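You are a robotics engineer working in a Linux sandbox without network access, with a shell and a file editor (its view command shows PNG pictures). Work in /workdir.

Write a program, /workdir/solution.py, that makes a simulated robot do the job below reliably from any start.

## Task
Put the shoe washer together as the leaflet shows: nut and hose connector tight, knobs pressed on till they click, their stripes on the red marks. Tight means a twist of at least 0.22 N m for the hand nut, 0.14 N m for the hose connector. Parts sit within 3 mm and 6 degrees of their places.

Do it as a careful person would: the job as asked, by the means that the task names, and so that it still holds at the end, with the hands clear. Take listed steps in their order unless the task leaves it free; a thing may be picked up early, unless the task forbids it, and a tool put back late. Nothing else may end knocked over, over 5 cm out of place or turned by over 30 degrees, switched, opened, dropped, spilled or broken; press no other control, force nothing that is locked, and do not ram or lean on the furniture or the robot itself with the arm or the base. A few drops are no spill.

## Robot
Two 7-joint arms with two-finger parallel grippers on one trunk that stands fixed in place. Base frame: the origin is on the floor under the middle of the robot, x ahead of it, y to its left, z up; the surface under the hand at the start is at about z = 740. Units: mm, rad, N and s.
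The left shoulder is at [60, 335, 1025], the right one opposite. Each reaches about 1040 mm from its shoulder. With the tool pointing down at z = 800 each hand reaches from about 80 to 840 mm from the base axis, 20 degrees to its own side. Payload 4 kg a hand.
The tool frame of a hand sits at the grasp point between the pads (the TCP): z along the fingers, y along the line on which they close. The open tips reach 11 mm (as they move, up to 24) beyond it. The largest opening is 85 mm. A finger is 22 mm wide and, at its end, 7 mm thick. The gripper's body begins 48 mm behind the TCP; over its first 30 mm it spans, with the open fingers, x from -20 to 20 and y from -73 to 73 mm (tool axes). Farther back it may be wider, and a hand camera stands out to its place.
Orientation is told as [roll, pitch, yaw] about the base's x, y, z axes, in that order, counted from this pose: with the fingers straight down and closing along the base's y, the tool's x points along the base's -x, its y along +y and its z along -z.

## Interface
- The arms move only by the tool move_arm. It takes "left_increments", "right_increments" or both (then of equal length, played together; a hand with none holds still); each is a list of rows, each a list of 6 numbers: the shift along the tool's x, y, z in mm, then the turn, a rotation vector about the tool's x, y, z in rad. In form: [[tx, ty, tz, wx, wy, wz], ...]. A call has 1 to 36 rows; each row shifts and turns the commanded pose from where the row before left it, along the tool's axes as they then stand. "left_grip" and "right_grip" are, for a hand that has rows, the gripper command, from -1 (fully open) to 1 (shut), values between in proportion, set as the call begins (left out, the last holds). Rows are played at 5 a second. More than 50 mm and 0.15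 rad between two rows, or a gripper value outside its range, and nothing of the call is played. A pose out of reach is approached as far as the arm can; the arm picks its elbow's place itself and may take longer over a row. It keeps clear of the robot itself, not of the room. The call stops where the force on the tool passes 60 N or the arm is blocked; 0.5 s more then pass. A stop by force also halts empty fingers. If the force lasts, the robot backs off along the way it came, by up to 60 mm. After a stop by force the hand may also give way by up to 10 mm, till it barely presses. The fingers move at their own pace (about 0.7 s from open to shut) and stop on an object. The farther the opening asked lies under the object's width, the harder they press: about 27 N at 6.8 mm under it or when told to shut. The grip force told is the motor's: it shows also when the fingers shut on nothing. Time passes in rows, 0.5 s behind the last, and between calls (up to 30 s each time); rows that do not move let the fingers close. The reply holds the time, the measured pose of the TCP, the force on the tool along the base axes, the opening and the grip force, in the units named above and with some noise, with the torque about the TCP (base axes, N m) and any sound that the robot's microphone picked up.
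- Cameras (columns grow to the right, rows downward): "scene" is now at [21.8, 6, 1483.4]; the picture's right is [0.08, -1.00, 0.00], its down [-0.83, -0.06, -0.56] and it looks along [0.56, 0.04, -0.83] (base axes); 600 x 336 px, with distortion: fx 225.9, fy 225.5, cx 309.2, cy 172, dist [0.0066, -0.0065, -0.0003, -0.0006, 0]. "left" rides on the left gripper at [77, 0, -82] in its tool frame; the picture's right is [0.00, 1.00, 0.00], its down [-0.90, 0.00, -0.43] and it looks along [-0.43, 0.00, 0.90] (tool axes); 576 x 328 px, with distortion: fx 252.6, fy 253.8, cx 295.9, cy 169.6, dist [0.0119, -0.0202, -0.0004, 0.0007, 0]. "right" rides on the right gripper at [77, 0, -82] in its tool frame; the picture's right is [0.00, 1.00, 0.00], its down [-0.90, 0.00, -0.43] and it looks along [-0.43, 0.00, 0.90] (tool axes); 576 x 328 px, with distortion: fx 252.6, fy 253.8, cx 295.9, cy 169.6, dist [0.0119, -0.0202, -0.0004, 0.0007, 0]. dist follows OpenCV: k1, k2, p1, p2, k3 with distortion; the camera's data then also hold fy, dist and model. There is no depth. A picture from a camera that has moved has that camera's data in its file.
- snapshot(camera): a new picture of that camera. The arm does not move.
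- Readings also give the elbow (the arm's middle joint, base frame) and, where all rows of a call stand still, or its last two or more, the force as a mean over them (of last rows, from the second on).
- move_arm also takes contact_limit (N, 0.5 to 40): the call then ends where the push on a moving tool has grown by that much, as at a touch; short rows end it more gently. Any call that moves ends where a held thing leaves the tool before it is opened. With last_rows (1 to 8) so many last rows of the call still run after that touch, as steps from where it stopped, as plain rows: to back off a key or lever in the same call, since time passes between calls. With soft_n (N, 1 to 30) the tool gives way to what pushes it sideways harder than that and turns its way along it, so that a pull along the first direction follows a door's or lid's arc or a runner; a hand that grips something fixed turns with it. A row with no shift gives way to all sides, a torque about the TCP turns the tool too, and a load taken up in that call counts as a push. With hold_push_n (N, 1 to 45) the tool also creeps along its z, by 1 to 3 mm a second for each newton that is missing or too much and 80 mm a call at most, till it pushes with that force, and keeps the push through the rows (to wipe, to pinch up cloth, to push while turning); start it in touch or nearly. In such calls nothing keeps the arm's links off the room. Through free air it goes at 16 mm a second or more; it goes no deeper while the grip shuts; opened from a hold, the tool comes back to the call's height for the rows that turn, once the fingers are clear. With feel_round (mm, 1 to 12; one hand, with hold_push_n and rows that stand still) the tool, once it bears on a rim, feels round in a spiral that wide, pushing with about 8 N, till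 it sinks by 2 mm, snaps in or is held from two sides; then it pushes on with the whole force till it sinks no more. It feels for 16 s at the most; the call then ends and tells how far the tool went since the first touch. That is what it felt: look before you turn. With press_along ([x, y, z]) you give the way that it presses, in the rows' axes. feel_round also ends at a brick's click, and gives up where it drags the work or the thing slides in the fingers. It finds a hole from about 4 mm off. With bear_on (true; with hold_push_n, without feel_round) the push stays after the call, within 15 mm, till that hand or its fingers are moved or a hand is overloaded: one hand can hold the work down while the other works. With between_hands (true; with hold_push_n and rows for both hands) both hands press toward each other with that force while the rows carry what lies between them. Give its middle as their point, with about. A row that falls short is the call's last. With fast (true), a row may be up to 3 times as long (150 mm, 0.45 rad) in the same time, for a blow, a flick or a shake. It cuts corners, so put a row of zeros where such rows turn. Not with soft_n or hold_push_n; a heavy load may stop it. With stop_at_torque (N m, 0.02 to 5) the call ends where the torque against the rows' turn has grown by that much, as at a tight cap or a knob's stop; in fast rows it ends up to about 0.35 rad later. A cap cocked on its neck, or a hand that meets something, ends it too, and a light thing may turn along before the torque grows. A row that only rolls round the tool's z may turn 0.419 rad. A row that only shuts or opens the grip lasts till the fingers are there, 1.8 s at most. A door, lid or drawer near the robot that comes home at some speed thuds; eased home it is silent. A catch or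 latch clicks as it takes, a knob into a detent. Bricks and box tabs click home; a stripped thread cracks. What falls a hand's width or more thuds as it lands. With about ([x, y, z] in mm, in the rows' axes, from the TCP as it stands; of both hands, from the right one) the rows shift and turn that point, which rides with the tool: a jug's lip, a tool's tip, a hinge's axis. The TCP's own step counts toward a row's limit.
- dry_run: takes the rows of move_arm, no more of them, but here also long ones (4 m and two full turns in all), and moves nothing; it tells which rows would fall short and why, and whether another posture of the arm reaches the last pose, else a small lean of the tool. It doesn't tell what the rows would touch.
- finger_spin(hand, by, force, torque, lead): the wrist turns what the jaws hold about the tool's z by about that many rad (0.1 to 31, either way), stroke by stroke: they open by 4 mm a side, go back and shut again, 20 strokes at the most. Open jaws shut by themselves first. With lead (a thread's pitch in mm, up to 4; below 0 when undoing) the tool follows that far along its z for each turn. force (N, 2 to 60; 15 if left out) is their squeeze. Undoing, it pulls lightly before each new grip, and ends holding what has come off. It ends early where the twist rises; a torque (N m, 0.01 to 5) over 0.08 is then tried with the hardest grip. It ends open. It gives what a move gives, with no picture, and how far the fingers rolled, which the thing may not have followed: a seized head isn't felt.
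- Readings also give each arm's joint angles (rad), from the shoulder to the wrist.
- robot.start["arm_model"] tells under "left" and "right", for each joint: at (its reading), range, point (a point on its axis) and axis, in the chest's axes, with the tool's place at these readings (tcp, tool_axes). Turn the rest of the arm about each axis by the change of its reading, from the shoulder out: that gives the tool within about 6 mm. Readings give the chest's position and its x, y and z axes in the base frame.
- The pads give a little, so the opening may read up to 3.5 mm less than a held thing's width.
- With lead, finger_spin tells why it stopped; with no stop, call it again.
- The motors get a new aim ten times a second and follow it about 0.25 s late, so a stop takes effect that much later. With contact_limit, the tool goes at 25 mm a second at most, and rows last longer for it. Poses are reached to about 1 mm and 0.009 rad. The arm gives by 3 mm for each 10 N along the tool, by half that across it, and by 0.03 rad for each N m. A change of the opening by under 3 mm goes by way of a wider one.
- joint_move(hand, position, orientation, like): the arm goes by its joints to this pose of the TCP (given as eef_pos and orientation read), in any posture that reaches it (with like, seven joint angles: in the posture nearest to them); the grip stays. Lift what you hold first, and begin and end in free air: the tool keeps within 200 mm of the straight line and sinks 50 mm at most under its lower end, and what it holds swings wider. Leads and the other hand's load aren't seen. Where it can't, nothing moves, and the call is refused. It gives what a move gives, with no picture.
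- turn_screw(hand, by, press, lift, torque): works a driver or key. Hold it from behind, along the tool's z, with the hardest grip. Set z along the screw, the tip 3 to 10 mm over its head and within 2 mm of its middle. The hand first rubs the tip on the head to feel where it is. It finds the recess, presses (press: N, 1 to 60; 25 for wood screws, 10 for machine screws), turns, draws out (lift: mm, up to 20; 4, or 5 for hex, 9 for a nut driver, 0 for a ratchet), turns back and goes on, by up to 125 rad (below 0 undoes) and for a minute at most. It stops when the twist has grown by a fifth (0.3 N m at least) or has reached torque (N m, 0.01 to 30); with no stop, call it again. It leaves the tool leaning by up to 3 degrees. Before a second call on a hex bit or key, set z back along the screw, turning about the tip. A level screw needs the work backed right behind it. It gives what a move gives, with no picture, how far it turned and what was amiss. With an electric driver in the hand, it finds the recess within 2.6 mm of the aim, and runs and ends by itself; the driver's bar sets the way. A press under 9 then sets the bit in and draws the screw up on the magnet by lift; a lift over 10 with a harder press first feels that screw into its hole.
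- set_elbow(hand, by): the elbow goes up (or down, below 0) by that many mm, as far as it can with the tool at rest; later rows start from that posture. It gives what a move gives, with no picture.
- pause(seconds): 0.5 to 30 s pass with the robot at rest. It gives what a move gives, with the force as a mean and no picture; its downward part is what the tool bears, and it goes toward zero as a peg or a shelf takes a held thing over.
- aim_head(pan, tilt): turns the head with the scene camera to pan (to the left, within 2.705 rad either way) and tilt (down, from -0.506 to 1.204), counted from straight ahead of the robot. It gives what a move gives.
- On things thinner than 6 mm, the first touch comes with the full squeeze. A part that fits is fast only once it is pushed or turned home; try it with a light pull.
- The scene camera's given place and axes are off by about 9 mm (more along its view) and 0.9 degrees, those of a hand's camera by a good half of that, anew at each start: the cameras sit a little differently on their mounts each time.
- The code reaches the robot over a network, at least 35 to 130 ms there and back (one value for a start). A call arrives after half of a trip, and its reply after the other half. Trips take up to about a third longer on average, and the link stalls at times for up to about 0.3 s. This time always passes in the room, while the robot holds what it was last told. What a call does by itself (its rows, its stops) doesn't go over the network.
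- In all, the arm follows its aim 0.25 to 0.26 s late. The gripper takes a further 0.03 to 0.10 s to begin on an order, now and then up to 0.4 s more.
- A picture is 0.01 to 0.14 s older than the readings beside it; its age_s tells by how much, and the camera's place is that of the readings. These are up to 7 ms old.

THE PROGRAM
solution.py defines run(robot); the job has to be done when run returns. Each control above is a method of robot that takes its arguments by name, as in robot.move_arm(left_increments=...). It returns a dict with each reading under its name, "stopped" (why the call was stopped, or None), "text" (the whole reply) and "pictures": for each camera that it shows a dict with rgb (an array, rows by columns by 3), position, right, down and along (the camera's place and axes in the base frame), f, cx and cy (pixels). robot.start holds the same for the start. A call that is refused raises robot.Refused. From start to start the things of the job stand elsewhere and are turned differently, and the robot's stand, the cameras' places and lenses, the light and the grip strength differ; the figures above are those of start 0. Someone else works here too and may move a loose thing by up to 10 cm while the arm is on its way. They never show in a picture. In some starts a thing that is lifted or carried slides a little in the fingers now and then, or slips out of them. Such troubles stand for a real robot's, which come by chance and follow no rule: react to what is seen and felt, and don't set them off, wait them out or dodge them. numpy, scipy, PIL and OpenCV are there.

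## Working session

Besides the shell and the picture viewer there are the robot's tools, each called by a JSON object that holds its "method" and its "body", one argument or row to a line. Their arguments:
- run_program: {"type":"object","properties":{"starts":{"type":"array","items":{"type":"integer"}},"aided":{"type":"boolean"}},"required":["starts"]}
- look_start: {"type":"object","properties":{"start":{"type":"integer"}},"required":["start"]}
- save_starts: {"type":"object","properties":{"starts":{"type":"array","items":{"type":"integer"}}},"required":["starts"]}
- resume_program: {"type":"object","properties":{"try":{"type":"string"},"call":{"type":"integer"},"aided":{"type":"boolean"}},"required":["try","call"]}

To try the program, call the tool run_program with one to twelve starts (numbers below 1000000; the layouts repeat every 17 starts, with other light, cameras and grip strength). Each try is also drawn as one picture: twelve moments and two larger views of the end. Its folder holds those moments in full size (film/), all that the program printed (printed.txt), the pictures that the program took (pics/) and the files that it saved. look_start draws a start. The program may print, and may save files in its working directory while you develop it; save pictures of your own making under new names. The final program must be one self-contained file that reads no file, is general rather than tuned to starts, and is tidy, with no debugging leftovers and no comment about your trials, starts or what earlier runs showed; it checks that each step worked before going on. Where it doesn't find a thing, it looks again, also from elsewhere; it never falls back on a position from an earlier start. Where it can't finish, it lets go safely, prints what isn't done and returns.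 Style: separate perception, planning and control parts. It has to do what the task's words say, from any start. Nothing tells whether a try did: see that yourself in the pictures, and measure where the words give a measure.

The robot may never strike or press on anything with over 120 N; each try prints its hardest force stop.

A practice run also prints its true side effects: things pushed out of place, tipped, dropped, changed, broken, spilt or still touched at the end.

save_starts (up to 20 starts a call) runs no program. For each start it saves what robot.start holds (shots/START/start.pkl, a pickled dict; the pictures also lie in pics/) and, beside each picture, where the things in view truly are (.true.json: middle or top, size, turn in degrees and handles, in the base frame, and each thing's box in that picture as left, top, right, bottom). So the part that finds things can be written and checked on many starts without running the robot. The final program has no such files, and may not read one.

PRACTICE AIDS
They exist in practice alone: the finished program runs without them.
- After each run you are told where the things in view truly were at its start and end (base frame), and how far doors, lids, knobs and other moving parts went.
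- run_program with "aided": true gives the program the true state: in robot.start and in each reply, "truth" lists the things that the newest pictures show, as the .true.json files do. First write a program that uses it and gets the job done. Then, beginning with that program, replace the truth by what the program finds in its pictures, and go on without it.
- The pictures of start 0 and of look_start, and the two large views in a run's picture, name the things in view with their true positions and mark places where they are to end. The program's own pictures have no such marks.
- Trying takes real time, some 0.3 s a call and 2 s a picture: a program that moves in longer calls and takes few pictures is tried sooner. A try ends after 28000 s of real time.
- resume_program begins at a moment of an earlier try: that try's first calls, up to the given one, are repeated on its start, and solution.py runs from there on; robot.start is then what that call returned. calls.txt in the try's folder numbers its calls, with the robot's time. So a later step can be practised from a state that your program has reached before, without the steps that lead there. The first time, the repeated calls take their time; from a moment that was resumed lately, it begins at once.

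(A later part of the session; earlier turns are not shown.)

```bash
cd /workdir; cat src/00_head.py src/10_geometry.py src/20_shapes.py
```

```text
"""Puts the shoe washer together as its leaflet shows.

The file has five parts: geometry, the shapes of the things, perception, planning and control.
Lengths are in mm, angles in rad, and a pose is a 4 x 4 matrix in the base frame.
"""
import itertools
from dataclasses import dataclass, field
from functools import cached_property, lru_cache

import cv2
import numpy as np
from scipy import ndimage
from scipy.spatial.transform import Rotation

SIDES = ("left", "right")
UP = np.array([0.0, 0.0, 1.0])
deg = np.radians
# ======================================================================================
# Geometry
# ======================================================================================

def frame(position=(0, 0, 0), rotation=None):
    pose = np.eye(4)
    pose[:3, 3] = position
    if rotation is not None:
        pose[:3, :3] = rotation
    return pose


def shift(x=0.0, y=0.0, z=0.0):
    return frame((x, y, z))


def turn(x=0.0, y=0.0, z=0.0):
    """The pose that turns by the rotation vector (x, y, z)."""
    return frame(rotation=cv2.Rodrigues(np.array([x, y, z], float))[0])


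def nudge(step):
    """The pose of a shift and a rotation vector, given as six numbers."""
    return shift(*step[:3]) @ turn(*step[3:6])


def inverse(pose):
    return frame(-pose[:3, :3].T @ pose[:3, 3], pose[:3, :3].T)


def apply(pose, points):
    return np.asarray(points, float) @ pose[:3, :3].T + pose[:3, 3]


def step_between(start, end):
    """Shift and rotation vector from one pose to another, in the axes of the first."""
    delta = inverse(start) @ end
    return np.r_[delta[:3, 3], Rotation.from_matrix(delta[:3, :3]).as_rotvec()]


def gap(first, second):
    """Distance and angle between two poses."""
    step = step_between(first, second)
    return norm(step[:3]), norm(step[3:])


def blend(start, end, share):
    return start @ nudge(step_between(start, end) * share)


def raised(pose, height):
    return shift(z=height) @ pose


def norm(vectors):
    return np.linalg.norm(vectors, axis=-1)


def unit(vectors):
    return vectors / np.maximum(norm(vectors), 1e-9)[..., None]


def dot(first, second):
    return (first * second).sum(-1)


def wrap(angle, period=2 * np.pi):
    return (angle + period / 2) % period - period / 2


def heading(pose):
    return np.arctan2(pose[1, 0], pose[0, 0])


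def lean(pose):
    """Angle between a pose's z axis and straight up."""
    return np.arccos(np.clip(pose[2, 2], -1, 1))


def swing(source, target):
    """The least rotation, as a pose, that takes one direction to another."""
    axis = np.cross(source, target)
    return turn(*unit(axis) * np.arctan2(norm(axis), dot(source, target)))


def ramp(values, low, high):
    """0 at `low`, 1 at `high`, and a straight line between."""
    return np.clip((values - low) / (high - low), 0, 1)


def rounded_outline(half_x, half_y, corner):
    count = int(np.ceil(2.2 * np.sqrt(corner))) + 1
    points = []
    for quarter, signs in enumerate(((1, 1), (-1, 1), (-1, -1), (1, -1))):
        angles = (quarter + np.linspace(0, 1, count)) * np.pi / 2
        middle = np.multiply(signs, (half_x - corner, half_y - corner))
        points += list(middle + corner * np.c_[np.cos(angles), np.sin(angles)])
    points = np.array(points)
    return points[norm(points - np.roll(points, 1, 0)) > 1e-6]


class Prism:
    """A convex outline, drawn out along z from `low` to `high`."""

    def __init__(self, outline, low, high):
        self.outline, self.low, self.high = outline, low, high
        self.sides = np.roll(outline, -1, 0) - outline
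        self.outward = unit(np.c_[self.sides[:, 1], -self.sides[:, 0], np.zeros(len(outline))])
        self.normals = np.vstack([self.outward, UP, -UP])
        self.offsets = np.r_[dot(self.outward[:, :2], outline), high, -low]
        self.corners = np.vstack([np.c_[outline, np.full(len(outline), z)] for z in (low, high)])

    def crossing(self, origin, rays):
        """Where rays enter and leave, and the faces they do it through."""
        slope = rays @ self.normals.T
        reach = (self.offsets - self.normals @ origin) / np.where(abs(slope) < 1e-9, 1e-9, slope)
        entering = np.where(slope <= -1e-9, reach, -np.inf)
        leaving = np.where(slope > -1e-9, reach, np.inf)
        return entering.max(1), leaving.min(1), entering.argmax(1), leaving.argmin(1)

    def rim(self, height, spacing):
        """Points round the outline at a height, and the outline's direction at each."""
        ends = np.cumsum(norm(self.sides))
        count = max(8, int(ends[-1] / spacing))
        along = (np.arange(count) + 0.5) * ends[-1] / count
        side = np.searchsorted(ends, along)
        direction = unit(self.sides[side])
        points = self.outline[side] + self.sides[side] - direction * (ends[side] - along)[:, None]
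        return np.c_[points, np.full(count, height)], np.c_[direction, np.zeros(count)]

    def uprights(self, eye, spacing):
        """Points on the upright edges that show from `eye`: sharp corners and the contour."""
        facing = self.offsets[:-2] < self.outward @ eye
        sharp = dot(self.outward, np.roll(self.outward, 1, 0)) < 0.75
        shown = (facing != np.roll(facing, 1)) | (sharp & facing)
        count = max(1, int((self.high - self.low) / spacing))
        heights = self.low + (np.arange(count) + 0.5) * (self.high - self.low) / count
        points = np.c_[np.repeat(self.outline[shown], count, 0), np.tile(heights, shown.sum())]
        return points, np.tile(UP, (len(points), 1))


class Solid:
    """An upright block with rounded corners, or a regular prism, maybe with a hole from above.

    `hole` is (half x, half y, corner radius, depth).  `edges` names the edges that are crisp
    enough to measure by: t(op), b(ottom), u(pright) and h(ole).
    """

    def __init__(self, colour, half, z, at=(0, 0), corner=0.0, hole=None, spin=0.0, sides=None,
                 edges="tbuh"):
        self.colour, self.half, self.z, self.corner, self.edges = colour, half, z, corner, edges
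        self.place = turn(z=spin) @ shift(*at)
        self.hole = hole
        if sides:
            angles = np.arange(sides) * 2 * np.pi / sides
            outline = half[0] * np.c_[np.cos(angles), np.sin(angles)]
        else:
            outline = rounded_outline(*half, corner)
        self.outer = Prism(self._placed(outline), *z)
        self.inner = hole and Prism(self._placed(rounded_outline(*hole[:3])), z[1] - hole[3], z[1] + 1)
        self.middle = apply(self.place, (0, 0, np.mean(z)))
        self.radius = norm(self.outer.corners - self.middle).max()

    def _placed(self, outline):
        return outline @ self.place[:2, :2].T + self.place[:2, 3]

    def hit(self, origin, rays):
        """Distance along each ray to this solid (inf for a miss) and the normal there."""
        enter, leave, face, _ = self.outer.crossing(origin, rays)
        normals = self.outer.normals[face]
        if self.inner:
            hole_enter, hole_leave, _, hole_face = self.inner.crossing(origin, rays)
            through = (hole_enter <= enter) & (enter < hole_leave)
            enter = np.where(through, hole_leave, enter)
            normals = np.where(through[:, None], -self.inner.normals[hole_face], normals)
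        return np.where((enter < leave - 1e-6) & (enter > 0), enter, np.inf), normals

    def distance(self, points):
        """Signed distance of points from this solid."""
        local = abs((points[..., :2] - self.place[:2, 3]) @ self.place[:2, :2])

        def across(half_x, half_y, corner):
            x, y = local[..., 0] - half_x + corner, local[..., 1] - half_y + corner
            return np.hypot(np.maximum(x, 0), np.maximum(y, 0)) + np.minimum(np.maximum(x, y), 0) - corner

        flat = across(*self.half, self.corner)
        if self.hole:
            floor = self.z[1] - self.hole[3]
            flat = np.maximum(flat, np.minimum(-across(*self.hole[:3]), points[..., 2] - floor))
        tall = abs(points[..., 2] - np.mean(self.z)) - np.ptp(self.z) / 2
        return np.hypot(np.maximum(flat, 0), np.maximum(tall, 0)) + np.minimum(np.maximum(flat, tall), 0)

    def edge_points(self, eye, spacing):
        found = [(np.zeros((0, 3)), np.zeros((0, 3)))]
        if "t" in self.edges:
            found.append(self.outer.rim(self.z[1], spacing))
        if "b" in self.edges:
            found.append(self.outer.rim(self.z[0], spacing))
        if "u" in self.edges:
            found.append(self.outer.uprights(eye, spacing))
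        if "h" in self.edges and self.inner:
            found.append(self.inner.rim(self.z[1], spacing))
        return np.vstack([points for points, _ in found]), np.vstack([along for _, along in found])


def cylinder(colour, radius, z, **more):
    return Solid(colour, (radius, radius), z, corner=radius, **more)


def block(colour, x, y, z, **more):
    return Solid(colour, (np.ptp(x) / 2, np.ptp(y) / 2), z, at=(np.mean(x), np.mean(y)), **more)


@lru_cache
def corners_of(solids):
    return np.vstack([solid.outer.corners for solid in solids])


@dataclass(eq=False)
class Body:
    """Solids that stand somewhere together."""
    solids: tuple
    pose: np.ndarray

    def cast(self, origin, rays):
        """Distance to the first solid that each ray meets, its index (-1: none) and its normal."""
        origin, rays = apply(inverse(self.pose), origin), rays @ self.pose[:3, :3]
        depth, index, normals = np.full(len(rays), np.inf), np.full(len(rays), -1), np.zeros_like(rays)
        for number, solid in enumerate(self.solids):
            offset = solid.middle - origin
            near = np.flatnonzero(offset @ offset - (rays @ offset) ** 2 < solid.radius ** 2)
            if len(near):
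                reach, normal = solid.hit(origin, rays[near])
                first = reach < depth[near]
                depth[near[first]], index[near[first]], normals[near[first]] = reach[first], number, normal[first]
        return depth, index, normals @ self.pose[:3, :3].T

    def distance(self, points):
        local = apply(inverse(self.pose), points)
        return np.min([solid.distance(local) for solid in self.solids], axis=0)

    def corners(self):
        return apply(self.pose, corners_of(self.solids))

    @property
    def bounds(self):
        corners = self.corners()
        return corners.min(0), corners.max(0)


def first_hit(bodies, origin, rays):
    return np.min([np.full(len(rays), np.inf)] + [body.cast(origin, rays)[0] for body in bodies], axis=0)
# ======================================================================================
# The shapes of the things
# ======================================================================================

# The washer's frame lies on the table under the spindle, with x toward the console.
TUB_INSIDE, TUB_OUTSIDE, TUB_FLOOR, TUB_TOP = 151.7, 156.0, 60.0, 234.0
SPINDLE_SEAT, SPINDLE_TOP, STUD_TOP = 64.0, 209.0, 228.0
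RAIL_FOOT, RAIL_LIPS, RAIL_TOP = 84.0, 214.7, 220.5
SLOT_FRONT, SLOT_BACK, SLOT_HALF = 140.0, 146.1, 20.6
CONSOLE_TOP, CONSOLE_SEAT, FITTINGS_TOP = 234.0, 235.0, 246.0
SHAFTS, HOLDER, INLET = ((190.0, 100.0), (190.0, 36.0)), (190.0, -33.0), (190.0, -100.0)
RAILS = tuple((number * np.pi / 4, "green" if number % 4 == 2 else "pale") for number in range(8))


def rail_solids(angle, colour):
    def piece(x, y, top):
        return block(colour, x, y, (TUB_FLOOR, top), spin=angle, edges="t")

    return [piece((SLOT_BACK, TUB_INSIDE), (-24, 24), RAIL_TOP),
            piece((SLOT_FRONT, SLOT_BACK), (SLOT_HALF, 24), RAIL_TOP),
            piece((SLOT_FRONT, SLOT_BACK), (-24, -SLOT_HALF), RAIL_TOP),
            piece((137, SLOT_FRONT), (13.6, 24), RAIL_LIPS),
            piece((137, SLOT_FRONT), (-24, -13.6), RAIL_LIPS),
            piece((120.2, SLOT_BACK), (-23.8, 23.8), RAIL_FOOT)]


WASHER_CORE = (
    cylinder("casing", TUB_OUTSIDE, (0, TUB_TOP), edges="h", hole=(TUB_INSIDE,) * 3 + (TUB_TOP - TUB_FLOOR + 1,)),
    cylinder("casing", 159, (0, 40), edges=""),
    cylinder("pale", TUB_INSIDE, (TUB_FLOOR - 1, TUB_FLOOR), edges=""),
    block("white", (158, 222), (-130, 130), (0, CONSOLE_TOP), corner=6, edges=""),
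    cylinder("steel", 22, (TUB_FLOOR, SPINDLE_SEAT), edges="t"),
    Solid("steel", (7.5, 7.5), (SPINDLE_SEAT, SPINDLE_TOP), corner=2.5, edges=""),
    cylinder("steel", 4, (SPINDLE_TOP, STUD_TOP), edges=""),
    *(cylinder("steel", 3, (CONSOLE_TOP, FITTINGS_TOP - 2), at=at, edges="") for at in SHAFTS),
    Solid("pale", (21.5, 21.5), (CONSOLE_TOP, FITTINGS_TOP - 0.3), at=HOLDER, corner=8, hole=(19.3, 19.3, 5, 13),
          edges="th"),
    cylinder("brass", 5.1, (CONSOLE_TOP, FITTINGS_TOP - 0.8), at=INLET, edges="tu"))
WASHER = (
    *WASHER_CORE,
    *(block("red", (x + 17.5, x + 25), (y - 1.2, y + 1.2), (CONSOLE_TOP, CONSOLE_TOP + 0.2), edges="t")
      for x, y in SHAFTS),
    *(solid for rail in RAILS for solid in rail_solids(*rail)))
WASHER_HULL = (
    *WASHER_CORE,
    *(block(colour, (front, TUB_INSIDE), (-24, 24), (TUB_FLOOR, top), spin=angle)
      for angle, colour in RAILS for front, top in ((137, RAIL_TOP), (120, RAIL_FOOT))))


@dataclass(frozen=True, eq=False)
class Kind:
    """A sort of part, in a frame at the middle of its underside as it is fitted."""
    name: str
    solids: tuple
    patch: float            # radius of the patch of its first solid's colour that it is sought by
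    widths: tuple           # where it is gripped: a diameter, or the widths of a block along y and x
    tip_floor: float        # the finger tips stay above this height
    symmetry: int           # how often it is the same in a full turn; 0 for a round part
    grip_at: tuple = (0.0, 0.0)

    @property
    def colour(self):
        return self.solids[0].colour

    @property
    def height(self):
        return max(solid.z[1] for solid in self.solids)

    @property
    def is_long(self):
        return self.height > 100

    @cached_property
    def spheres(self):
        """Middles and radii of balls that stand for the part while it is carried."""
        if self.is_long:
            back = max(solid.outer.outline[:, 1].max() for solid in self.solids)
            return np.array([(x, y, z, 7) for z in np.linspace(7, 140, 8)
                             for x, y in ((-14, back - 6), (14, back - 6), (0, 9 - back))])
        widest = max(self.solids, key=lambda solid: solid.half[0])
        return np.c_[widest.outer.rim(7, 12)[0] * ((1 - 6 / widest.half[0],) * 2 + (1,)),
                     np.full(len(widest.outer.rim(7, 12)[0]), 7)]


def hub(colour, radius):
    return cylinder(colour, radius, (0, 30), hole=(8.5, 8.5, 0, 30), edges="th")


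def ring(colour):
    return Kind(f"{colour} brush ring", (hub(colour, 20.1), cylinder(colour, 43, (2, 15), edges="")),
                43, (40,), 18, 4)


DISC = Kind("wash disc", (hub("grey", 22.1), cylinder("grey", 72, (0, 3.2), edges="t"),
                          *(block("grey", (22, 69), (-1.6, 1.6), (3.2, 10.5), spin=number * np.pi / 2, edges="t")
                            for number in range(4))), 72, (45.5,), 13.5, 4)
RINGS = {colour: ring(colour) for colour in ("black", "orange", "yellow")}
SPACER = Kind("spacer", (cylinder("white", 17, (0, 15.5), hole=(11, 11, 11, 16)),), 17, (34.7,), 3, 0)
NUT = Kind("hand nut", (Solid("red", (21, 21), (0, 18), sides=8), Solid("red", (15, 15), (18, 23), sides=8, edges="")),
           21, (45,), 3.5, 8)
BRUSH = Kind("wall brush", (block("blue", (-11, 11), (0.6, 15.7), (145, 170), corner=1.5),
                            block("blue", (-20, 20), (12, 16), (0, 145)),
                            block("blue", (-11, 11), (4, 12), (0, 145)),
                            block("blue", (-11, 11), (-6, 4), (0, 3), edges=""),
                            block("white", (-10, 10), (-16, 4), (9, 142), edges="")),
             11, (16, 23), 149, 1, (0, 8.1))
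FILTER = Kind("lint filter", (block("green", (-11, 11), (-4.4, 10.8), (145, 170), corner=1.5),
                              block("green", (-20, 20), (7, 11), (0, 145)),
                              block("green", (-11, 11), (-10.5, 7), (0, 145)),
                              block("mesh", (-9, 9), (-11, -10.5), (6, 139), edges="")),
              11, (16, 23), 149, 1, (0, 3.2))
KNOB = Kind("knob", (cylinder("blue", 15.3, (0, 16.6)), block("white", (4.5, 14.5), (-1.25, 1.25), (16.6, 17.6), edges="t")),
            15, (32,), 3, 1)
CUP = Kind("soap cup", (Solid("pink", (18, 18), (0, 35.5), corner=5, hole=(15, 15, 3, 33)),), 19, (36, 36), 17, 4)
CONNECTOR = Kind("hose connector", (cylinder("brass", 14, (0, 13)), cylinder("brass", 7, (13, 33.4), edges="tu"),
                                    cylinder("bore", 4.3, (33.4, 33.5), edges="t")), 14, (28.5,), 2.5, 0)


class Part(Body):
    def __init__(self, kind, pose):
        super().__init__(kind.solids, pose)
        self.kind = kind

    @property
    def middle(self):
        return apply(self.pose, (0, 0, self.kind.height / 2))


@dataclass(frozen=True, eq=False)
class Seat:
    """Where a part belongs on the washer, and how it gets there."""
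    kind: Kind
    pose: np.ndarray
    way: str        # slide, screw, rail, click or set
    mouth: float    # height at which the part's underside first meets the washer
    twist: float = 0.0      # of a thread: the twist to tighten it with, in N m
    lead: float = 0.0       # of a thread: its pitch


def rail_seats(kind, colour):
    plate = kind.solids[1].middle[1]
    across = shift((SLOT_FRONT + SLOT_BACK) / 2 - plate, 0, RAIL_FOOT) @ turn(z=-np.pi / 2)
    return [Seat(kind, turn(z=angle) @ across, "rail", TUB_TOP) for angle, rail in RAILS if rail == colour]


def leaflet_steps():
    """The leaflet's steps in their order; the seats of one step may be filled in any order."""
    steps, height = [], SPINDLE_SEAT
    for kind in (DISC, RINGS["black"], SPACER, RINGS["orange"], SPACER, RINGS["yellow"]):
        steps.append([Seat(kind, shift(z=height), "slide", STUD_TOP)])
        height += np.ceil(kind.height)
    return [*steps,
            [Seat(NUT, shift(z=height), "screw", STUD_TOP, twist=0.32, lead=1.25)],
            rail_seats(BRUSH, "pale"),
            rail_seats(FILTER, "green"),
            [Seat(KNOB, shift(*at, CONSOLE_SEAT), "click", FITTINGS_TOP) for at in SHAFTS],
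            [Seat(CUP, shift(*HOLDER, CONSOLE_SEAT), "set", FITTINGS_TOP)],
            [Seat(CONNECTOR, shift(*INLET, CONSOLE_SEAT), "screw", FITTINGS_TOP, twist=0.22, lead=3.0)]]


# The hand, in the tool's frame.
FULL_OPENING, PAD_HALF = 85.0, 11.0


def finger_base(opening):
    """y and z of the joint that carries a finger; the fingers reach farther as they close."""
    y = opening / 2 + 7.5
    return y, np.sqrt(57.15 ** 2 - (y - 12.7) ** 2) - 80


def finger_tip(opening):
    return finger_base(opening)[1] + 47.5


@lru_cache
def hand_spheres(opening):
    """Middles and radii of balls that fill the hand and the wrist."""
    (y, z), tip, half = finger_base(opening), finger_tip(opening), opening / 2
    finger = [(x, half + 3.5, tip - 3.5, 3.5) for x in (-7.5, 0, 7.5)]
    finger += [(x, half + 6.5, tip - back, 6.5) for x in (-4.5, 4.5) for back in (11, 21, 31, 41)]
    finger += [(x, *np.add((y, z), share * np.subtract((12.7, -80), (y, z))), 8) for x in (-12, 12) for share in (0, 0.3)]
    finger += [(0, *np.add((y + 10, z - 2), share * np.subtract((57, -76), (y + 10, z - 2))), 14)
               for share in (0, 0.33, 0.67, 1)]
    body = [(x, y, -56, 9) for x in (-12, 12) for y in (-34, -17, 0, 17, 34)] + [(0, y, -82, 24) for y in (-28, 0, 28)]
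    body += [(0, 0, -back, 42) for back in (120, 150, 180)] + [(0, 0, -back, 52) for back in (220, 265, 310)]
    body += [(-43, 0, -92, 17), (-43, 0, -110, 17), (80, 0, -98, 24), (55, 0, -113, 15)]
    body += [(58, y, -153, 28) for y in (-25, 0, 25)]
    return np.vstack([finger, np.multiply(finger, (1, -1, 1, 1)), body])


@lru_cache
def finger_solids(opening):
    """Blocks that cover the fingers as the hand's own camera sees them."""
    (y, z), tip, half = finger_base(opening), finger_tip(opening), opening / 2
    pieces = ((12, (half - 0.5, half + 14), (z, tip + 1)), (15, (half + 2, y + 26), (z - 20, z + 12)),
              (21, (y / 2 - 2, 75), (-82, z + 2)))
    return tuple(block("finger", (-depth, depth), np.multiply(sign, across), along)
                 for sign in (-1, 1) for depth, across, along in pieces)
```

```bash
cd /workdir; cat src/30_vision.py src/50_paths.py
```

```text
# ======================================================================================
# Perception: pictures, colours and model fitting
# ======================================================================================

CAMERA_ON_TOOL = frame((77, 0, -82), turn(y=-deg(25.5))[:3, :3] @ np.array([[0, -1, 0], [1, 0, 0], [0, 0, 1]]))
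TABLE_TINT = np.array([-0.15, -0.24])
# Hue range (degrees) and the saturations from which a colour begins to count and counts in full,
# in the plane of log(red / green) and log(blue / green).
HUES = {"blue": (108, 142, 0.22, 0.42), "green": (192, 228, 0.42, 0.62), "red": (-24, 2, 0.55, 0.85),
        "pink": (-2, 32, 0.15, 0.3), "orange": (-64, -38, 0.5, 0.8), "yellow": (-92, -72, 0.4, 0.7),
        "brass": (-92, -66, 0.4, 0.65), "wood": (-68, -46, 0.3, 0.45), "pale": (125, 175, 0.06, 0.14)}


@dataclass
class Camera:
    """What has been learnt about a camera: how it really sits, and its colour cast."""
    mount: np.ndarray = field(default_factory=lambda: np.eye(4))
    cast: np.ndarray = field(default_factory=lambda: np.zeros(2))


class View:
    """One picture, with the means to go between its pixels and the room."""

    def __init__(self, picture, camera, screens=()):
        self.rgb, self.camera, self.screens = np.asarray(picture["rgb"], np.float32), camera, list(screens)
        axes = np.array([picture[name] for name in ("right", "down", "along")], float).T
        self.told = frame(picture["position"], Rotation.from_matrix(axes).as_matrix())
        self.focus = np.array([picture["f"], picture.get("fy", picture["f"])])
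        self.centre = np.array([picture["cx"], picture["cy"]])
        self.lens = np.array(picture.get("dist", np.zeros(5)), float)
        self.size = np.array(self.rgb.shape[1::-1])
        self._evidence = {}

    @property
    def pose(self):
        return self.told @ self.camera.mount

    @property
    def eye(self):
        return self.pose[:3, 3]

    def pixels(self, local):
        """Pixels of points given in the camera's frame; points behind it land far outside."""
        depth = np.maximum(local[..., 2], 1e-3)
        x, y = local[..., 0] / depth, local[..., 1] / depth
        k1, k2, p1, p2, k3 = self.lens
        square = np.minimum(x * x + y * y, 2.5)
        radial = 1 + square * (k1 + square * (k2 + square * k3))
        x, y = np.clip(x, -9, 9), np.clip(y, -9, 9)
        bent = np.stack([x * radial + 2 * p1 * x * y + p2 * (square + 2 * x * x),
                         y * radial + 2 * p2 * x * y + p1 * (square + 2 * y * y)], -1)
        return bent * self.focus + self.centre

    def project(self, points):
        return self.pixels(apply(inverse(self.pose), points))

    def rays(self, pixels):
        matrix = np.array([[self.focus[0], 0, self.centre[0]], [0, self.focus[1], self.centre[1]], [0, 0, 1]])
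        flat = cv2.undistortPoints(np.array(pixels, float).reshape(-1, 1, 2), matrix, self.lens)[:, 0]
        return unit(np.c_[flat, np.ones(len(flat))]) @ self.pose[:3, :3].T

    def holds(self, pixels, border=1.0):
        return np.all((pixels >= border) & (pixels <= self.size - 1 - border), axis=-1)

    def sees(self, points, others=()):
        """Which points lie in the picture with nothing known in front of them."""
        offsets = points - self.eye
        free = first_hit([*self.screens, *others], self.eye, unit(offsets)) > norm(offsets) - 2
        return free & self.holds(self.project(points))

    @cached_property
    def logs(self):
        return np.log(cv2.GaussianBlur(self.rgb, (0, 0), 0.6) + 6)

    @cached_property
    def tint(self):
        return self.logs[..., ::2] - self.logs[..., 1:2]

    @cached_property
    def light(self):
        return self.logs.mean(2)

    def evidence(self, colour):
        """How much each pixel looks like a colour, from 0 to 1; None for a colour that doesn't tell."""
        if colour not in self._evidence:
            found = self._rate(colour)
            self._evidence[colour] = None if found is None else found.astype(np.float32)
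        return self._evidence[colour]

    def _rate(self, colour):
        tint = self.tint - self.camera.cast
        if colour in HUES:
            low, high, faint, full = HUES[colour]
            off = abs(wrap(np.degrees(np.arctan2(tint[..., 1], tint[..., 0])) - (low + high) / 2, 360))
            return ramp(off - (high - low) / 2, 7, 0) * ramp(norm(tint), faint, full)
        if colour in ("white", "grey", "black"):
            neutral = ramp(norm(tint - (0, -0.01)), 0.19, 0.11)
            if colour == "black":
                return ramp(norm(tint - (0.01, 0.03)), 0.2, 0.1) * ramp(self.light - np.median(self.light), 0.1, -0.4)
            return neutral * ramp(self.light - np.median(self.light), -0.9, -0.4)
        return None


def sample(image, pixels):
    """Bicubic values of an image at a table of pixels."""
    table = np.ascontiguousarray(pixels, np.float32)
    return cv2.remap(image, table[..., 0], table[..., 1], cv2.INTER_CUBIC, borderMode=cv2.BORDER_REPLICATE)


class Edges:
    """The edges of a body that a view should show, and where the picture really has them."""

    def __init__(self, view, body, others=(), spacing=3.0):
        self.view = view
        eye = apply(inverse(body.pose), view.eye)
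        found = [solid.edge_points(eye, spacing * norm(solid.middle - eye) / view.focus[0]) for solid in body.solids]
        local, along = (np.vstack(part) for part in zip(*found))
        points, along = apply(body.pose, local), along @ body.pose[:3, :3].T
        pixels = view.project(points)
        tangent = view.project(points + along) - pixels
        distance = norm(points - view.eye)
        keep = view.holds(pixels, 3) & (norm(tangent) * distance > 0.1 * view.focus[0])
        self.local, self.pixels, self.tangent = local[keep], pixels[keep], unit(tangent[keep])
        self.normal = self.tangent[:, ::-1] * (1, -1)
        self.count = 0
        if keep.any():
            self._keep_real(body, [*view.screens, *others], distance[keep])

    def _keep_real(self, body, others, distance):
        """Keeps the edges in sight at which the colour or the slope of the surface changes."""
        flanks = np.vstack([self.pixels + offset * self.normal for offset in (-0.4, 0.4)])
        rays = self.view.rays(flanks)
        depth, index, normals = (part.reshape(2, len(distance), *part.shape[1:])
                                 for part in body.cast(self.view.eye, rays))
        wider = self.view.rays(np.vstack([self.pixels + offset * self.normal for offset in (-2, 2)]))
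        screened = first_hit(others, self.view.eye, wider).reshape(2, -1).min(0) < distance + 2
        colours = np.array([solid.colour for solid in body.solids] + [""])[index]
        differs = (colours[0] != colours[1]) | (dot(normals[0], normals[1]) < 0.75)
        keep = differs & ~screened & (depth.min(0) > distance - 3) & (depth.min(0) < distance + 12)
        self.local, self.pixels = self.local[keep], self.pixels[keep]
        self.tangent, self.normal = self.tangent[keep], self.normal[keep]
        self.colours, self.rise = colours[:, keep], (normals[1, keep, 2] - normals[0, keep, 2])
        self.count = int(keep.sum())

    def _slopes(self, image, steps, chosen=slice(None)):
        """Change of an image across each edge, at the given distances from it."""
        across = self.pixels[chosen, None] + self.normal[chosen, None] * steps[:, None]
        half, side = self.normal[chosen, None] * 0.7, self.tangent[chosen, None] * 0.8
        return sum(sample(image, across + half + offset) - sample(image, across - half + offset)
                   for offset in (-side, side)) / 2

    def _expected_change(self, steps):
        """How well the picture changes as the colours on both sides, or light from above, demand."""
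        response = np.zeros((self.count, len(steps)))
        telling = np.zeros(self.count, bool)
        differs = self.colours[0] != self.colours[1]
        for colour in np.unique(self.colours):
            sign = (self.colours[1] == colour) * 1.0 - (self.colours[0] == colour)
            chosen = differs & (sign != 0)
            if chosen.any() and self.view.evidence(colour) is not None:
                response[chosen] += sign[chosen, None] * self._slopes(self.view.evidence(colour), steps, chosen)
                telling |= chosen
        shaded = ~telling & (abs(self.rise) > 0.6) & np.all(self.colours != "", axis=0)
        if shaded.any():
            response[shaded] = 1.5 * np.sign(self.rise[shaded, None]) * self._slopes(self.view.light, steps, shaded)
        return response

    def measure(self, reach):
        """Finds each edge within `reach` pixels: by colour if that is far, else by contrast."""
        steps = np.arange(-reach, reach + 0.01, 0.25 if reach <= 2 else 0.5)
        if reach <= 2:
            response = norm(self._slopes(self.view.rgb, steps)) / 60
        else:
            response = self._expected_change(steps)
        before, middle, after = response[:, :-2], response[:, 1:-1], response[:, 2:]
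        peaks = np.where((middle > before) & (middle >= after), np.minimum(middle, 0.8), 0)
        best = np.argmax(peaks * np.exp(-(steps[1:-1] / reach) ** 2), axis=1)
        rows = np.arange(self.count)
        before, middle, after = before[rows, best], middle[rows, best], after[rows, best]
        between = np.clip((after - before) / np.maximum(2 * (2 * middle - before - after), 1e-6), -0.5, 0.5)
        self.found = self.pixels + self.normal * (steps[best + 1] + between * (steps[1] - steps[0]))[:, None]
        self.weight = ramp(peaks[rows, best], 0.06, 0.4)

    def misses(self, camera_from_body):
        return dot(self.view.pixels(apply(camera_from_body, self.local)) - self.found, self.normal)


def solve(misses, weights, spreads, drift, scale):
    """Robust least squares over small steps, each of which has a prior spread about `-drift`."""
    spreads, step = np.asarray(spreads, float), np.zeros(len(spreads))
    current = misses(step)
    jacobian = np.array([(misses(probe) - current) * 100 for probe in np.diag(spreads) / 100]).T
    for _ in range(5):
        weight = weights / (1 + ((current + jacobian @ step) / scale) ** 2) / max(scale, 0.7) ** 2
        normal = jacobian.T @ (weight[:, None] * jacobian) + np.eye(len(spreads))
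        step = -np.linalg.solve(normal, jacobian.T @ (weight * current) + drift / spreads)
    return step * spreads, np.sqrt(np.diag(np.linalg.inv(normal))) * spreads


@dataclass
class Fit:
    pose: np.ndarray
    share: float        # of the expected edges, the share that lies where the pose puts it
    doubt: np.ndarray   # standard deviation of the pose's six numbers


def fit_edges(views, body, spreads, reaches=(6, 3, 2, 1.5), others=(), pivot=None, cameras=(), spacing=3.0):
    """Moves a body till its edges lie on those in the views.

    `spreads` tell how far it may shift and turn in the axes of `pivot` (by default the room's axes
    at the body).  The mounts of `cameras` are corrected along with it.
    """
    if pivot is None:
        pivot = frame(body.pose[:3, 3])
    spreads = np.r_[spreads, np.tile([6, 6, 6, 0.015, 0.015, 0.015], len(cameras))]
    pose, drift, doubt, share = body.pose, np.zeros(len(spreads)), spreads, 0.0

    def moved(step):
        return pivot @ nudge(step) @ inverse(pivot) @ pose

    def misses(step):
        mounts = {id(camera): nudge(step[6 * number:]) for number, camera in enumerate(cameras, 1)}
        at = moved(step)
        return np.concatenate([group.misses(inverse(group.view.pose @ mounts.get(id(group.view.camera), np.eye(4))) @ at)
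                               for group in groups])

    for reach in reaches:
        groups = [Edges(view, Body(body.solids, pose), others, spacing) for view in views]
        groups = [group for group in groups if group.count]
        if not groups:
            return Fit(pose, 0.0, spreads[:6])
        for group in groups:
            group.measure(reach)
        weights = np.concatenate([group.weight for group in groups])
        step, doubt = solve(misses, weights, spreads, drift, max(0.4, reach / 4))
        share = float(np.mean((abs(misses(step)) < max(0.9, reach / 3)) & (weights > 0.15)))
        pose, drift = moved(step), drift + step
        for number, camera in enumerate(cameras, 1):
            camera.mount = camera.mount @ nudge(step[6 * number:])
    return Fit(pose, share, doubt[:6])
# ======================================================================================
# Planning: reach, room and paths
# ======================================================================================

CRUISE = 195.0          # across the table the hand and its load keep this far above it
ROOMY = 30.0            # more room than this is not told apart


def eased(distance, angle, pace=30.0):
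    """Shares of a move, one for each row, that start and end gently."""
    count = int(np.ceil(max(distance / pace, angle / 0.09))) + 1
    even = np.arange(1, count + 1) / count
    return even * even * (3 - 2 * even)


def line(start, end, pace=30.0):
    """Poses along the straight way, without the start."""
    return np.array([blend(start, end, share) for share in eased(*gap(start, end), pace)])


def downward(spin=0.0, tilt=0.0):
    """The tool pointing down, tilted toward its camera's side and then turned about the upright."""
    return turn(z=spin) @ turn(y=np.pi + tilt)


class Arm:
    """An arm's reach, worked out for the posture with the elbow up."""

    def __init__(self, side, start):
        model = start["arm_model"][side]
        points = np.array(model["point"])
        self.side, self.sign = side, 1 if side == "left" else -1
        self.shoulder = start["chest position"] + points[1] @ np.array(start["chest axes"])
        self.upper, self.fore = norm(points[3] - points[1]), norm(points[5] - points[3])
        self.hand = norm(model["tcp"] - points[5])
        self.rest = shift(*self.shoulder + (250, 210 * self.sign, 130)) @ downward(np.pi, 0.2)

    def joints(self, positions, directions):
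        """Wrist, elbow and the wrist's hinge for places and directions of the tool."""
        wrist = positions - self.hand * directions
        span, toward = norm(wrist - self.shoulder)[..., None], unit(wrist - self.shoulder)
        along = (self.upper ** 2 - self.fore ** 2 + span ** 2) / (2 * span)
        out = np.sqrt(np.maximum(self.upper ** 2 - along ** 2, 0))
        elbow = self.shoulder + along * toward + out * unit(UP - toward * toward[..., 2:])
        return wrist, elbow, unit(np.cross(wrist - elbow, directions))

    def roll(self, poses):
        """The last joint's angle."""
        hinge = self.joints(poses[..., :3, 3], poses[..., :3, 2])[2]
        return np.arctan2(-dot(hinge, poses[..., :3, 0]), -dot(hinge, poses[..., :3, 1]))

    def strain(self, poses):
        """0 for poses well within reach, rising to 1 at its bounds."""
        wrist, elbow, _ = self.joints(poses[..., :3, 3], poses[..., :3, 2])
        span = norm(wrist - self.shoulder)
        bend = np.arccos(np.clip(dot(unit(wrist - elbow), poses[..., :3, 2]), -1, 1))
        stretch = self.upper + self.fore - 14
        return np.max([np.zeros_like(span), 1 + (span - stretch) / 45, 1 + (275 - span) / 45,
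                       1 + (bend - 1.95) / 0.15, 1 + (0.3 - bend) / 0.2, 1 + (abs(self.roll(poses)) - 2.8) / 0.4,
                       1 + (150 - norm((wrist - self.shoulder)[..., :2])) / 60], axis=0)

    def arc(self, start, end, pace=30.0):
        """Poses along a straight way on which the last joint turns evenly, so never past its ends."""
        rolls = self.roll(start), self.roll(end)
        angle = abs(rolls[1] - rolls[0]) + norm(end[:3, 2] - start[:3, 2])
        while True:
            shares = np.r_[0, eased(gap(start, end)[0], angle, pace)][:, None]
            positions = start[:3, 3] + shares * (end[:3, 3] - start[:3, 3])
            z = unit(start[:3, 2] + shares * (end[:3, 2] - start[:3, 2]))
            hinge, roll = self.joints(positions, z)[2], rolls[0] + shares * (rolls[1] - rolls[0])
            y = -np.cos(roll) * hinge - np.sin(roll) * np.cross(z, hinge)
            poses = np.tile(np.eye(4), (len(shares), 1, 1))
            poses[:, :3] = np.stack([np.cross(y, z), y, z, positions], -1)
            turns = np.arccos(np.clip((np.sum(poses[1:, :3, :3] * poses[:-1, :3, :3], (1, 2)) - 1) / 2, -1, 1))
            if turns.max() < 0.14 or angle > 15:
                return poses[1:]
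            angle = max(angle, 0.09 * len(turns)) * 1.25


class Room:
    """What a hand has to keep clear of, and the ways that it has."""

    def __init__(self, arm, table, bodies, opening, load=None):
        self.arm, self.table, self.bodies = arm, table, bodies
        self.spheres = hand_spheres(round(opening))
        if load is not None:
            self.spheres = np.vstack([self.spheres, np.c_[apply(load.pose, load.kind.spheres[:, :3]),
                                                          load.kind.spheres[:, 3]]])

    def _balls(self, poses):
        wrist, elbow, _ = self.arm.joints(poses[:, :3, 3], poses[:, :3, 2])
        forearm = wrist[:, None] + np.linspace(0.2, 1, 5)[:, None] * (elbow - wrist)[:, None]
        middles = np.einsum("nij,kj->nki", poses[:, :3, :3], self.spheres[:, :3]) + poses[:, None, :3, 3]
        return np.concatenate([middles, forearm], 1), np.r_[self.spheres[:, 3], 55, 60, 65, 70, 75]

    def heights(self, poses):
        """How far the lowest point of the hand and its load is above the table."""
        middles, radii = self._balls(np.reshape(poses, (-1, 4, 4)))
        return (middles[..., 2] - radii).min(1) - self.table

    def clearance(self, poses, table_bonus=10.0):
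        """The room round the hand at each pose; the table is known so well that less will do."""
        poses = np.asarray(poses)
        middles, radii = self._balls(poses.reshape(-1, 4, 4))
        radii = np.broadcast_to(radii, middles.shape[:2])
        room = np.minimum(middles[..., 2] - radii - self.table + table_bonus, ROOMY)
        for body in self.bodies:
            low, high = body.bounds
            near = np.all(abs(middles - (low + high) / 2) < (high - low) / 2 + radii[..., None] + ROOMY, axis=-1)
            if near.any():
                room[near] = np.minimum(room[near], body.distance(middles[near]) - radii[near])
        return room.min(1).reshape(poses.shape[:-2])

    def allows(self, poses, room, strain=1.0):
        return self.arm.strain(poses).max() <= strain and bool(np.all(self.clearance(poses) >= room))

    def _climbs(self, pose, height):
        """Ways from a pose up to a height: straight, slanting toward the shoulder, or along the tool."""
        rise = height - self.heights(pose)[0]
        strain = max(1.0, self.arm.strain(pose) + 0.1)
        room = min(self.clearance(pose) - 1.5, 12)
        inward = unit((self.arm.shoulder - pose[:3, 3]) * (1, 1, 0))
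        if rise <= 0:
            yield pose, np.zeros((0, 4, 4))
            return
        backward = -pose[:3, 2] * (1, 1, 0) / max(-pose[2, 2], 0.5)
        slants = [0 * inward, 0.35 * inward, backward, 0.8 * inward, -0.4 * inward]
        slants += [0.5 * apply(turn(z=angle), inward) for angle in (1.0, -1.0, 2.0, -2.0)]
        for slant, tilt in sorted(itertools.product(slants, (0, 0.3, 0.55)), key=lambda way: norm(way[0]) + 1.5 * way[1]):
            top = frame(pose[:3, 3] + rise * (UP + slant), (turn(*np.cross(UP, inward) * tilt) @ pose)[:3, :3])
            top = raised(top, height - self.heights(top)[0])
            if self.arm.strain(top) <= 1:
                way = line(pose, top, 22)
                if self.allows(way, np.minimum(room + norm(way[:, :3, 3] - pose[:3, 3]) / 25, 12), strain):
                    yield top, way

    def routes(self, start, end):
        """Ways from one pose to another, the plainest first; each is a table of poses."""
        strain = max(1.0, self.arm.strain(start) + 0.1, self.arm.strain(end) + 0.1)
        lowest = min(self.heights([start, end]))
        if lowest >= CRUISE or norm((end - start)[:2, 3]) < 90:
            way = self.arm.arc(start, end)
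            room = min(self.clearance([start, end]).min() - 1.5, 15)
            if self.allows(way, room, strain) and self.heights(way).min() > min(lowest, CRUISE) - 12:
                yield way
        for height in (CRUISE, TUB_TOP + 16, TUB_TOP + 45, TUB_TOP + 80, TUB_TOP + 120):
            ups = list(itertools.islice(self._climbs(start, height), 3))
            downs = list(itertools.islice(self._climbs(end, height), 3)) if ups else []
            for (first, up), (last, down) in itertools.product(ups, downs):
                room = min(self.clearance([first, last]).min() - 1.5, 18)
                for across in self._crossings(first, last):
                    if self.allows(across, room, strain) and self.heights(across).min() > CRUISE - 25:
                        yield np.concatenate([up, across, down[-2::-1], end[None]])
                        break

    def _crossings(self, first, last):
        direct = self.arm.arc(first, last)
        yield direct
        middle = direct[len(direct) // 2]
        outward = unit((middle[:3, 3] - self.arm.shoulder) * (1, 1, 0))
        for out, up in ((0, 40), (-100, 20), (100, 20), (-180, 60)):
            via = shift(*out * outward + up * UP) @ middle
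            yield np.concatenate([self.arm.arc(first, via), self.arm.arc(via, last)])


def viewpoints(room, target, distance, current, wish=UP, roll=None, earlier=()):
    """Tool poses from which the camera sees a point, the best first.

    `wish` is the direction to look from, `roll` the last joint's angle to prefer, and `earlier` are
    places that it has been seen from and that the new one is to differ from.
    """
    directions = [UP] + [apply(turn(z=spin) @ turn(y=tilt), UP) for tilt in (0.25, 0.5, 0.8)
                         for spin in np.arange(12) * np.pi / 6]
    poses, costs = [], []
    for direction, reach in itertools.product(directions, (distance, distance * 1.35)):
        if first_hit(room.bodies, target + direction * reach, -direction[None])[0] < reach - 25:
            continue
        likeness = sum(ramp(norm(direction - unit(place - target)), 0.6, 0.1) for place in earlier)
        for spin in np.arange(12) * np.pi / 6:
            camera = shift(*target + direction * reach) @ swing(UP, direction) @ downward(spin)
            poses.append(camera @ inverse(CAMERA_ON_TOOL))
            costs.append(2 * norm(direction - wish) + 2 * likeness + 2 * (reach / distance - 1))
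    if not poses:
        return []
    poses, arm = np.array(poses), room.arm
    strain, rolls = arm.strain(poses), arm.roll(poses)
    costs += 0.5 * strain + 0.5 * (1 + poses[:, 2, 2]) + norm(poses[:, :3, 3] - current[:3, 3]) / 600
    costs += 0.12 * abs(rolls - arm.roll(current)) if roll is None else 0.6 * abs(rolls - roll)
    poses = poses[np.argsort(costs)][strain[np.argsort(costs)] < 0.9]
    return poses[room.clearance(poses) >= 20] if len(poses) else []
```

```bash
cd /workdir; cat src/70_hand.py dev/s1.py dev/dv.py dev/fake.py dev/sheet.py
```

```text
# ======================================================================================
# Control: a hand
# ======================================================================================

class Setback(Exception):
    """Something didn't go as planned; the step is to be tried anew."""


class Dropped(Setback):
    """The part is no longer between the fingers."""


class Hand:
    """Moves one hand and keeps its readings."""

    def __init__(self, robot, side):
        self.robot, self.side, self.arm = robot, side, Arm(side, robot.start)
        self.camera, self.load = Camera(), None
        self._read(robot.start)
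        self.aim = self.pose

    def _read(self, reply):
        def reading(name):
            return np.array(reply[f"{self.side}_{name}"], float)

        self.pose = frame(reading("eef_pos"), Rotation.from_euler("xyz", reading("orientation")).as_matrix()) @ downward()
        self.force = reading("mean force" if f"{self.side}_mean force" in reply else "ft_force")
        self.torque, self.opening = reading("wrist_torque"), float(reading("opening"))
        self.squeeze, self.heard = float(reading("grasp_force")), str(reply.get("heard") or "")

    def _rows(self, poses):
        return [step_between(before, after).tolist() for before, after in zip([self.aim, *poses], poses)]

    def can_follow(self, poses):
        """Asks the robot whether the arm, as it stands, gets along a way."""
        stride = int(np.ceil(len(poses) / 36))
        try:
            reply = self.robot.dry_run(**{f"{self.side}_increments": self._rows(poses[::-1][::stride][::-1])})
        except self.robot.Refused:
            return False
        return "fall short" not in reply["text"]

    def follow(self, poses, still=0, opening=None, touching=False, **limits):
        """Goes through poses, a row each; True if a limit on force or torque ended it early."""
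        poses = [*poses]
        poses += [poses[-1] if poses else self.aim] * still
        if opening is not None:
            limits[f"{self.side}_grip"] = float(np.clip(1 - 2 * opening / FULL_OPENING, -1, 1))
        for first in range(0, len(poses), 36):
            chunk = poses[first:first + 36]
            reply = self.robot.move_arm(**{f"{self.side}_increments": self._rows(chunk)}, **limits)
            self._read(reply)
            stop, short = reply["stopped"] or "", any("out of reach" in name for name in reply)
            self.aim = self.pose if stop or short else chunk[-1]
            if self.load is not None and ("left the tool" in stop or self.opening < min(self.load.kind.widths) / 2):
                raise Dropped(f"the {self.load.kind.name} left the fingers")
            if stop and "asked" in stop:
                return True
            if stop or short and gap(self.pose, chunk[-1])[0] > 4:
                raise Setback(stop or "a pose was out of reach")
        if not touching and norm(self.force) < 3:
            self.aim = blend(self.aim, self.pose, 0.5)
        return False

    def go(self, pose, pace=30.0, **options):
        return self.follow(line(self.aim, pose, pace), **options)

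    def settle(self, pose, point=(0, 0, 0), within=0.5):
        """Goes to a pose, and corrects till a point in the tool's frame is where it should be."""
        for _ in range(4):
            self.go(pose, still=1)
            if norm((apply(self.pose, point) - apply(pose, point))[:2]) < within:
                break

    def grip(self, opening):
        self.follow([], still=1, opening=opening, touching=True)

    def look(self):
        picture = self.robot.snapshot(camera=self.side)["pictures"][self.side]
        screens = [Body(finger_solids(round(self.opening)), self.pose)]
        return View(picture, self.camera, screens)
import pickle,time
def run(robot):
    hands={s:Hand(robot,s) for s in SIDES}; log=[]
    ceiling=Body((block('x',(-500,1500),(-1500,1500),(0,290)),),shift(z=740))
    def travel(h,end):
        room=Room(h.arm,740,[ceiling],85)
        for k,way in enumerate(room.routes(h.aim,end)):
            if h.can_follow(way):
                h.follow(way,still=1); return True
            print('dry run says no',h.side,k,end[:3,3].round())
            if k>2: break
        return False
    for h in hands.values(): travel(h,h.arm.rest)
    T=[t for t in robot.start['truth'] if t['name']=='shoe washer'][0]; a=deg(T['yaw']+90); c=np.array([T['centre'][0]-31.5*np.cos(a),T['centre'][1]-31.5*np.sin(a),740])
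    def look(h,target,dist,tag,**kw):
        for p in viewpoints(Room(h.arm,740,[ceiling],85) if 0 else R(h),target,dist,h.aim,**kw)[:3]:
            if travel(h,p):
                v=h.look(); log.append((tag,h.side,h.pose,h.opening,v.told)); 
                r=robot.move_arm(**{h.side+'_increments':[[0]*6]}) if 0 else None
                return
        print('no view',target)
    class R(Room):
        def __init__(s,h): super().__init__(h.arm,740,[],85)
        def clearance(s,p,**k): return s.heights(p).reshape(np.shape(p)[:-2])-290
    for h in hands.values():
        s=h.arm.sign
        for x,y in ((330,620),(560,620),(780,580),(780,340),(560,370),(330,370),(330,120),(560,120),(780,100)):
            look(h,np.array([x,y*s,740.]),450,'survey')
        for roll,az in ((-1.7,0),(0,2.1),(1.7,4.2)):
            look(h,c+(0,0,150),290,'tub',roll=roll,wish=apply(turn(z=az)@turn(y=.4),UP))
        travel(h,h.arm.rest)
    pickle.dump(log,open('log.pkl','wb')); print(len(log))
from sol import *
import glob,json,pickle,time
from zoom import grid
def rundir(run): return glob.glob(f'/workdir/runs/{int(run):03d}_*')[0]
def loadv(run,cams=None):
    cams=cams or {c:Camera() for c in ('left','right','scene')}; out={}
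    for f in sorted(glob.glob(f'{rundir(run)}/pics/*.json')):
        if 'true' in f: continue
        p=json.load(open(f)); p['rgb']=cv2.imread(f[:-4]+'png')[:,:,::-1].copy()
        n,c=f.split('/')[-1][:-5].split('_'); n=int(n)
        v=View(p,cams[c]); v.name=f'{n}{c[0]}'; v.side=c; out[n if n else c]=v
    return out,cams
def overlay(v,bodies,box=None,s=3,gain=1.3,others=(),pad=12,spacing=2.0,reach=None,size=None):
    Es=[Edges(v,b,others,spacing) for b in bodies]
    if box is None:
        px=np.vstack([v.project(b.corners()) for b in bodies]); lo=np.clip(px.min(0)-pad,0,v.size-20).astype(int); hi=np.clip(px.max(0)+pad,lo+10,v.size).astype(int); box=(*lo,*hi)
    if box=='all': box=(0,0,*v.size)
    x0,y0,x1,y1=box
    if size: s=size/max(x1-x0,y1-y0)
    M=np.array([[s,0,(0.5-x0)*s-0.5],[0,s,(0.5-y0)*s-0.5]],float)
    im=cv2.warpAffine(v.rgb[:,:,::-1].copy(),M,(int((x1-x0)*s),int((y1-y0)*s)),flags=cv2.INTER_CUBIC)
    im=np.clip(255*(np.maximum(im,0)/255.)**(1/gain),0,255).astype(np.uint8)
    T=lambda p:tuple(np.round(((np.array(p)-[x0,y0]+0.5)*s-0.5)*16).astype(int).tolist())
    for E in Es:
        if not E.count: continue
        for p,t in zip(E.pixels,E.tangent): cv2.line(im,T(p-t*.4),T(p+t*.4),(255,0,255),1,cv2.LINE_AA,4)
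        if reach:
            E.measure(reach)
            for p,w in zip(E.found,E.weight):
                if w>.1: cv2.circle(im,T(p),12,(0,255,255),-1,cv2.LINE_AA,4)
    cv2.putText(im,getattr(v,'name',''),(2,12),0,.45,(0,255,255),1)
    return im
def ps(T): return f'{np.round(T[:3,3],2).tolist()} yaw {np.degrees(heading(T)):.2f} lean {np.degrees(lean(T)):.1f}'
def fitdims(views,make,params,free,pose,spreads,cameras=(),iters=6,others=(),reaches=None,spacing=2.0):
    """offline: fit shape parameters too (edge points follow the solids' corners)"""
    params=dict(params)
    for it in range(iters):
        solids=make(params)
        reach=(reaches or [3,2,2,2,1.5,1.5,1.5,1.5,1.5])[it]
        pose=fit_edges(views,Body(solids,pose),spreads,(reach,),others=others,cameras=cameras).pose
        if reach>2: continue
        gs=[g for g in (Edges(v,Body(solids,pose),others,spacing) for v in views) if g.count]
        for g in gs: g.measure(reach)
        def dense(sol,eye):
            return [s.edge_points(eye,0.1) for s in sol]
        from scipy.spatial import cKDTree
        D=[]
        for g in gs:
            eye=apply(inverse(pose),g.view.eye); base=dense(solids,eye)
            own=np.concatenate([np.full(len(p),i) for i,(p,_) in enumerate(base)]); P=np.vstack([p for p,_ in base])
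            d0,i0=cKDTree(P).query(g.local); dl=[]
            for k in free:
                q=dict(params); q[k]+=0.3; alt=dense(make(q),eye); d=np.zeros_like(g.local)
                for i in np.unique(own[i0]):
                    m=own[i0]==i
                    if len(alt[i][0])==len(base[i][0]) and np.allclose(alt[i][0],base[i][0]): continue
                    _,j=cKDTree(alt[i][0]).query(g.local[m]); dd=alt[i][0][j]-P[i0[m]]; t=alt[i][1][j]; d[m]=(dd-t*dot(dd,t)[:,None])/0.3
                dl.append(d)
            D.append(np.array(dl))
        pv=frame(pose[:3,3]); nc=6+6*len(cameras)
        def mis(step):
            out=[]; mounts={id(c):nudge(step[6*n:]) for n,c in enumerate(cameras,1)}
            for g,d in zip(gs,D):
                T=inverse(g.view.pose@mounts.get(id(g.view.camera),np.eye(4)))@pv@nudge(step)@inverse(pv)@pose
                out.append(dot(g.view.pixels(apply(T,g.local+np.tensordot(step[nc:],d,1)))-g.found,g.normal))
            return np.concatenate(out)
        sp=np.r_[spreads,np.tile([6,6,6,.015,.015,.015],len(cameras)),np.full(len(free),1.)]
        w=np.concatenate([g.weight for g in gs])
        st,sd=solve(mis,w,sp,np.zeros(len(sp)),0.4)
        pose=pv@nudge(st)@inverse(pv)@pose
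        for n,c in enumerate(cameras,1): c.mount=c.mount@nudge(st[6*n:])
        for k,d in zip(free,st[nc:]): params[k]+=d
    print({k:(round(float(params[k]),2),round(float(e),2)) for k,e in zip(free,sd[nc:])},ps(pose),'share',np.mean((abs(mis(st))<.7)&(w>.15)).round(2))
    return params,pose
import pickle,numpy as np
from scipy.spatial.transform import Rotation
class Fake:
    class Refused(Exception): pass
    def __init__(s,S,n=0):
        s.S=S; s.start=pickle.load(open(f'/workdir/shots/{n}/start.pkl','rb')); s.state=dict(s.start); s.rows=0
        import json; s.start['truth']=json.load(open(f'/workdir/shots/{n}/pics/000_scene.true.json'))['things']
        s.T={h:S.frame(s.start[h+'_eef_pos'],Rotation.from_euler('xyz',s.start[h+'_orientation']).as_matrix())@S.downward() for h in S.SIDES}
    def dry_run(s,**k): return {'text':'ok'}
    def snapshot(s,camera): return {'pictures':s.start['pictures']}
    def move_arm(s,**k):
        for h in s.T:
            for r in k.get(h+'_increments',[]):
                assert np.linalg.norm(r[:3])<=50 and np.linalg.norm(r[3:])<=.15,r
                s.T[h]=s.T[h]@s.S.nudge(np.array(r)); s.rows+=1
            s.state[h+'_eef_pos']=s.T[h][:3,3]; s.state[h+'_orientation']=Rotation.from_matrix((s.T[h]@s.S.inverse(s.S.downward()))[:3,:3]).as_euler('xyz')
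        return s.state
import cv2,sys,numpy as np
def sheet(files,out,scale=1.5,cols=2,crop=None,gain=1.0):
    ims=[]
    for f in files:
        im=cv2.imread(f) if isinstance(f,str) else f
        if crop: im=im[crop[1]:crop[3],crop[0]:crop[2]]
        if gain!=1: im=np.clip(255*(im/255.)**(1/gain),0,255).astype(np.uint8)
        im=cv2.resize(im,None,fx=scale,fy=scale,interpolation=cv2.INTER_CUBIC)
        if isinstance(f,str): cv2.putText(im,f.split('/')[-1][:-4],(4,16),0,.5,(0,255,255),1)
        ims.append(im)
    H=max(i.shape[0] for i in ims);W=max(i.shape[1] for i in ims)
    ims=[cv2.copyMakeBorder(i,0,H-i.shape[0],0,W-i.shape[1],0) for i in ims]
    while len(ims)%cols: ims.append(ims[0]*0)
    cv2.imwrite(out,np.vstack([np.hstack(ims[i:i+cols]) for i in range(0,len(ims),cols)]))
if __name__=='__main__':
    import glob
    run=glob.glob(f'/workdir/runs/{sys.argv[1]}_*')[0]
    fs=[glob.glob(f'{run}/pics/{int(n):03d}_*.png')[0] for n in sys.argv[2].split(',')]
    sheet(fs,'/workdir/v/a.png',float(sys.argv[3]) if len(sys.argv)>3 else 1.5,int(sys.argv[4]) if len(sys.argv)>4 else 2,
          [int(x) for x in sys.argv[5].split(',')] if len(sys.argv)>5 else None)
```

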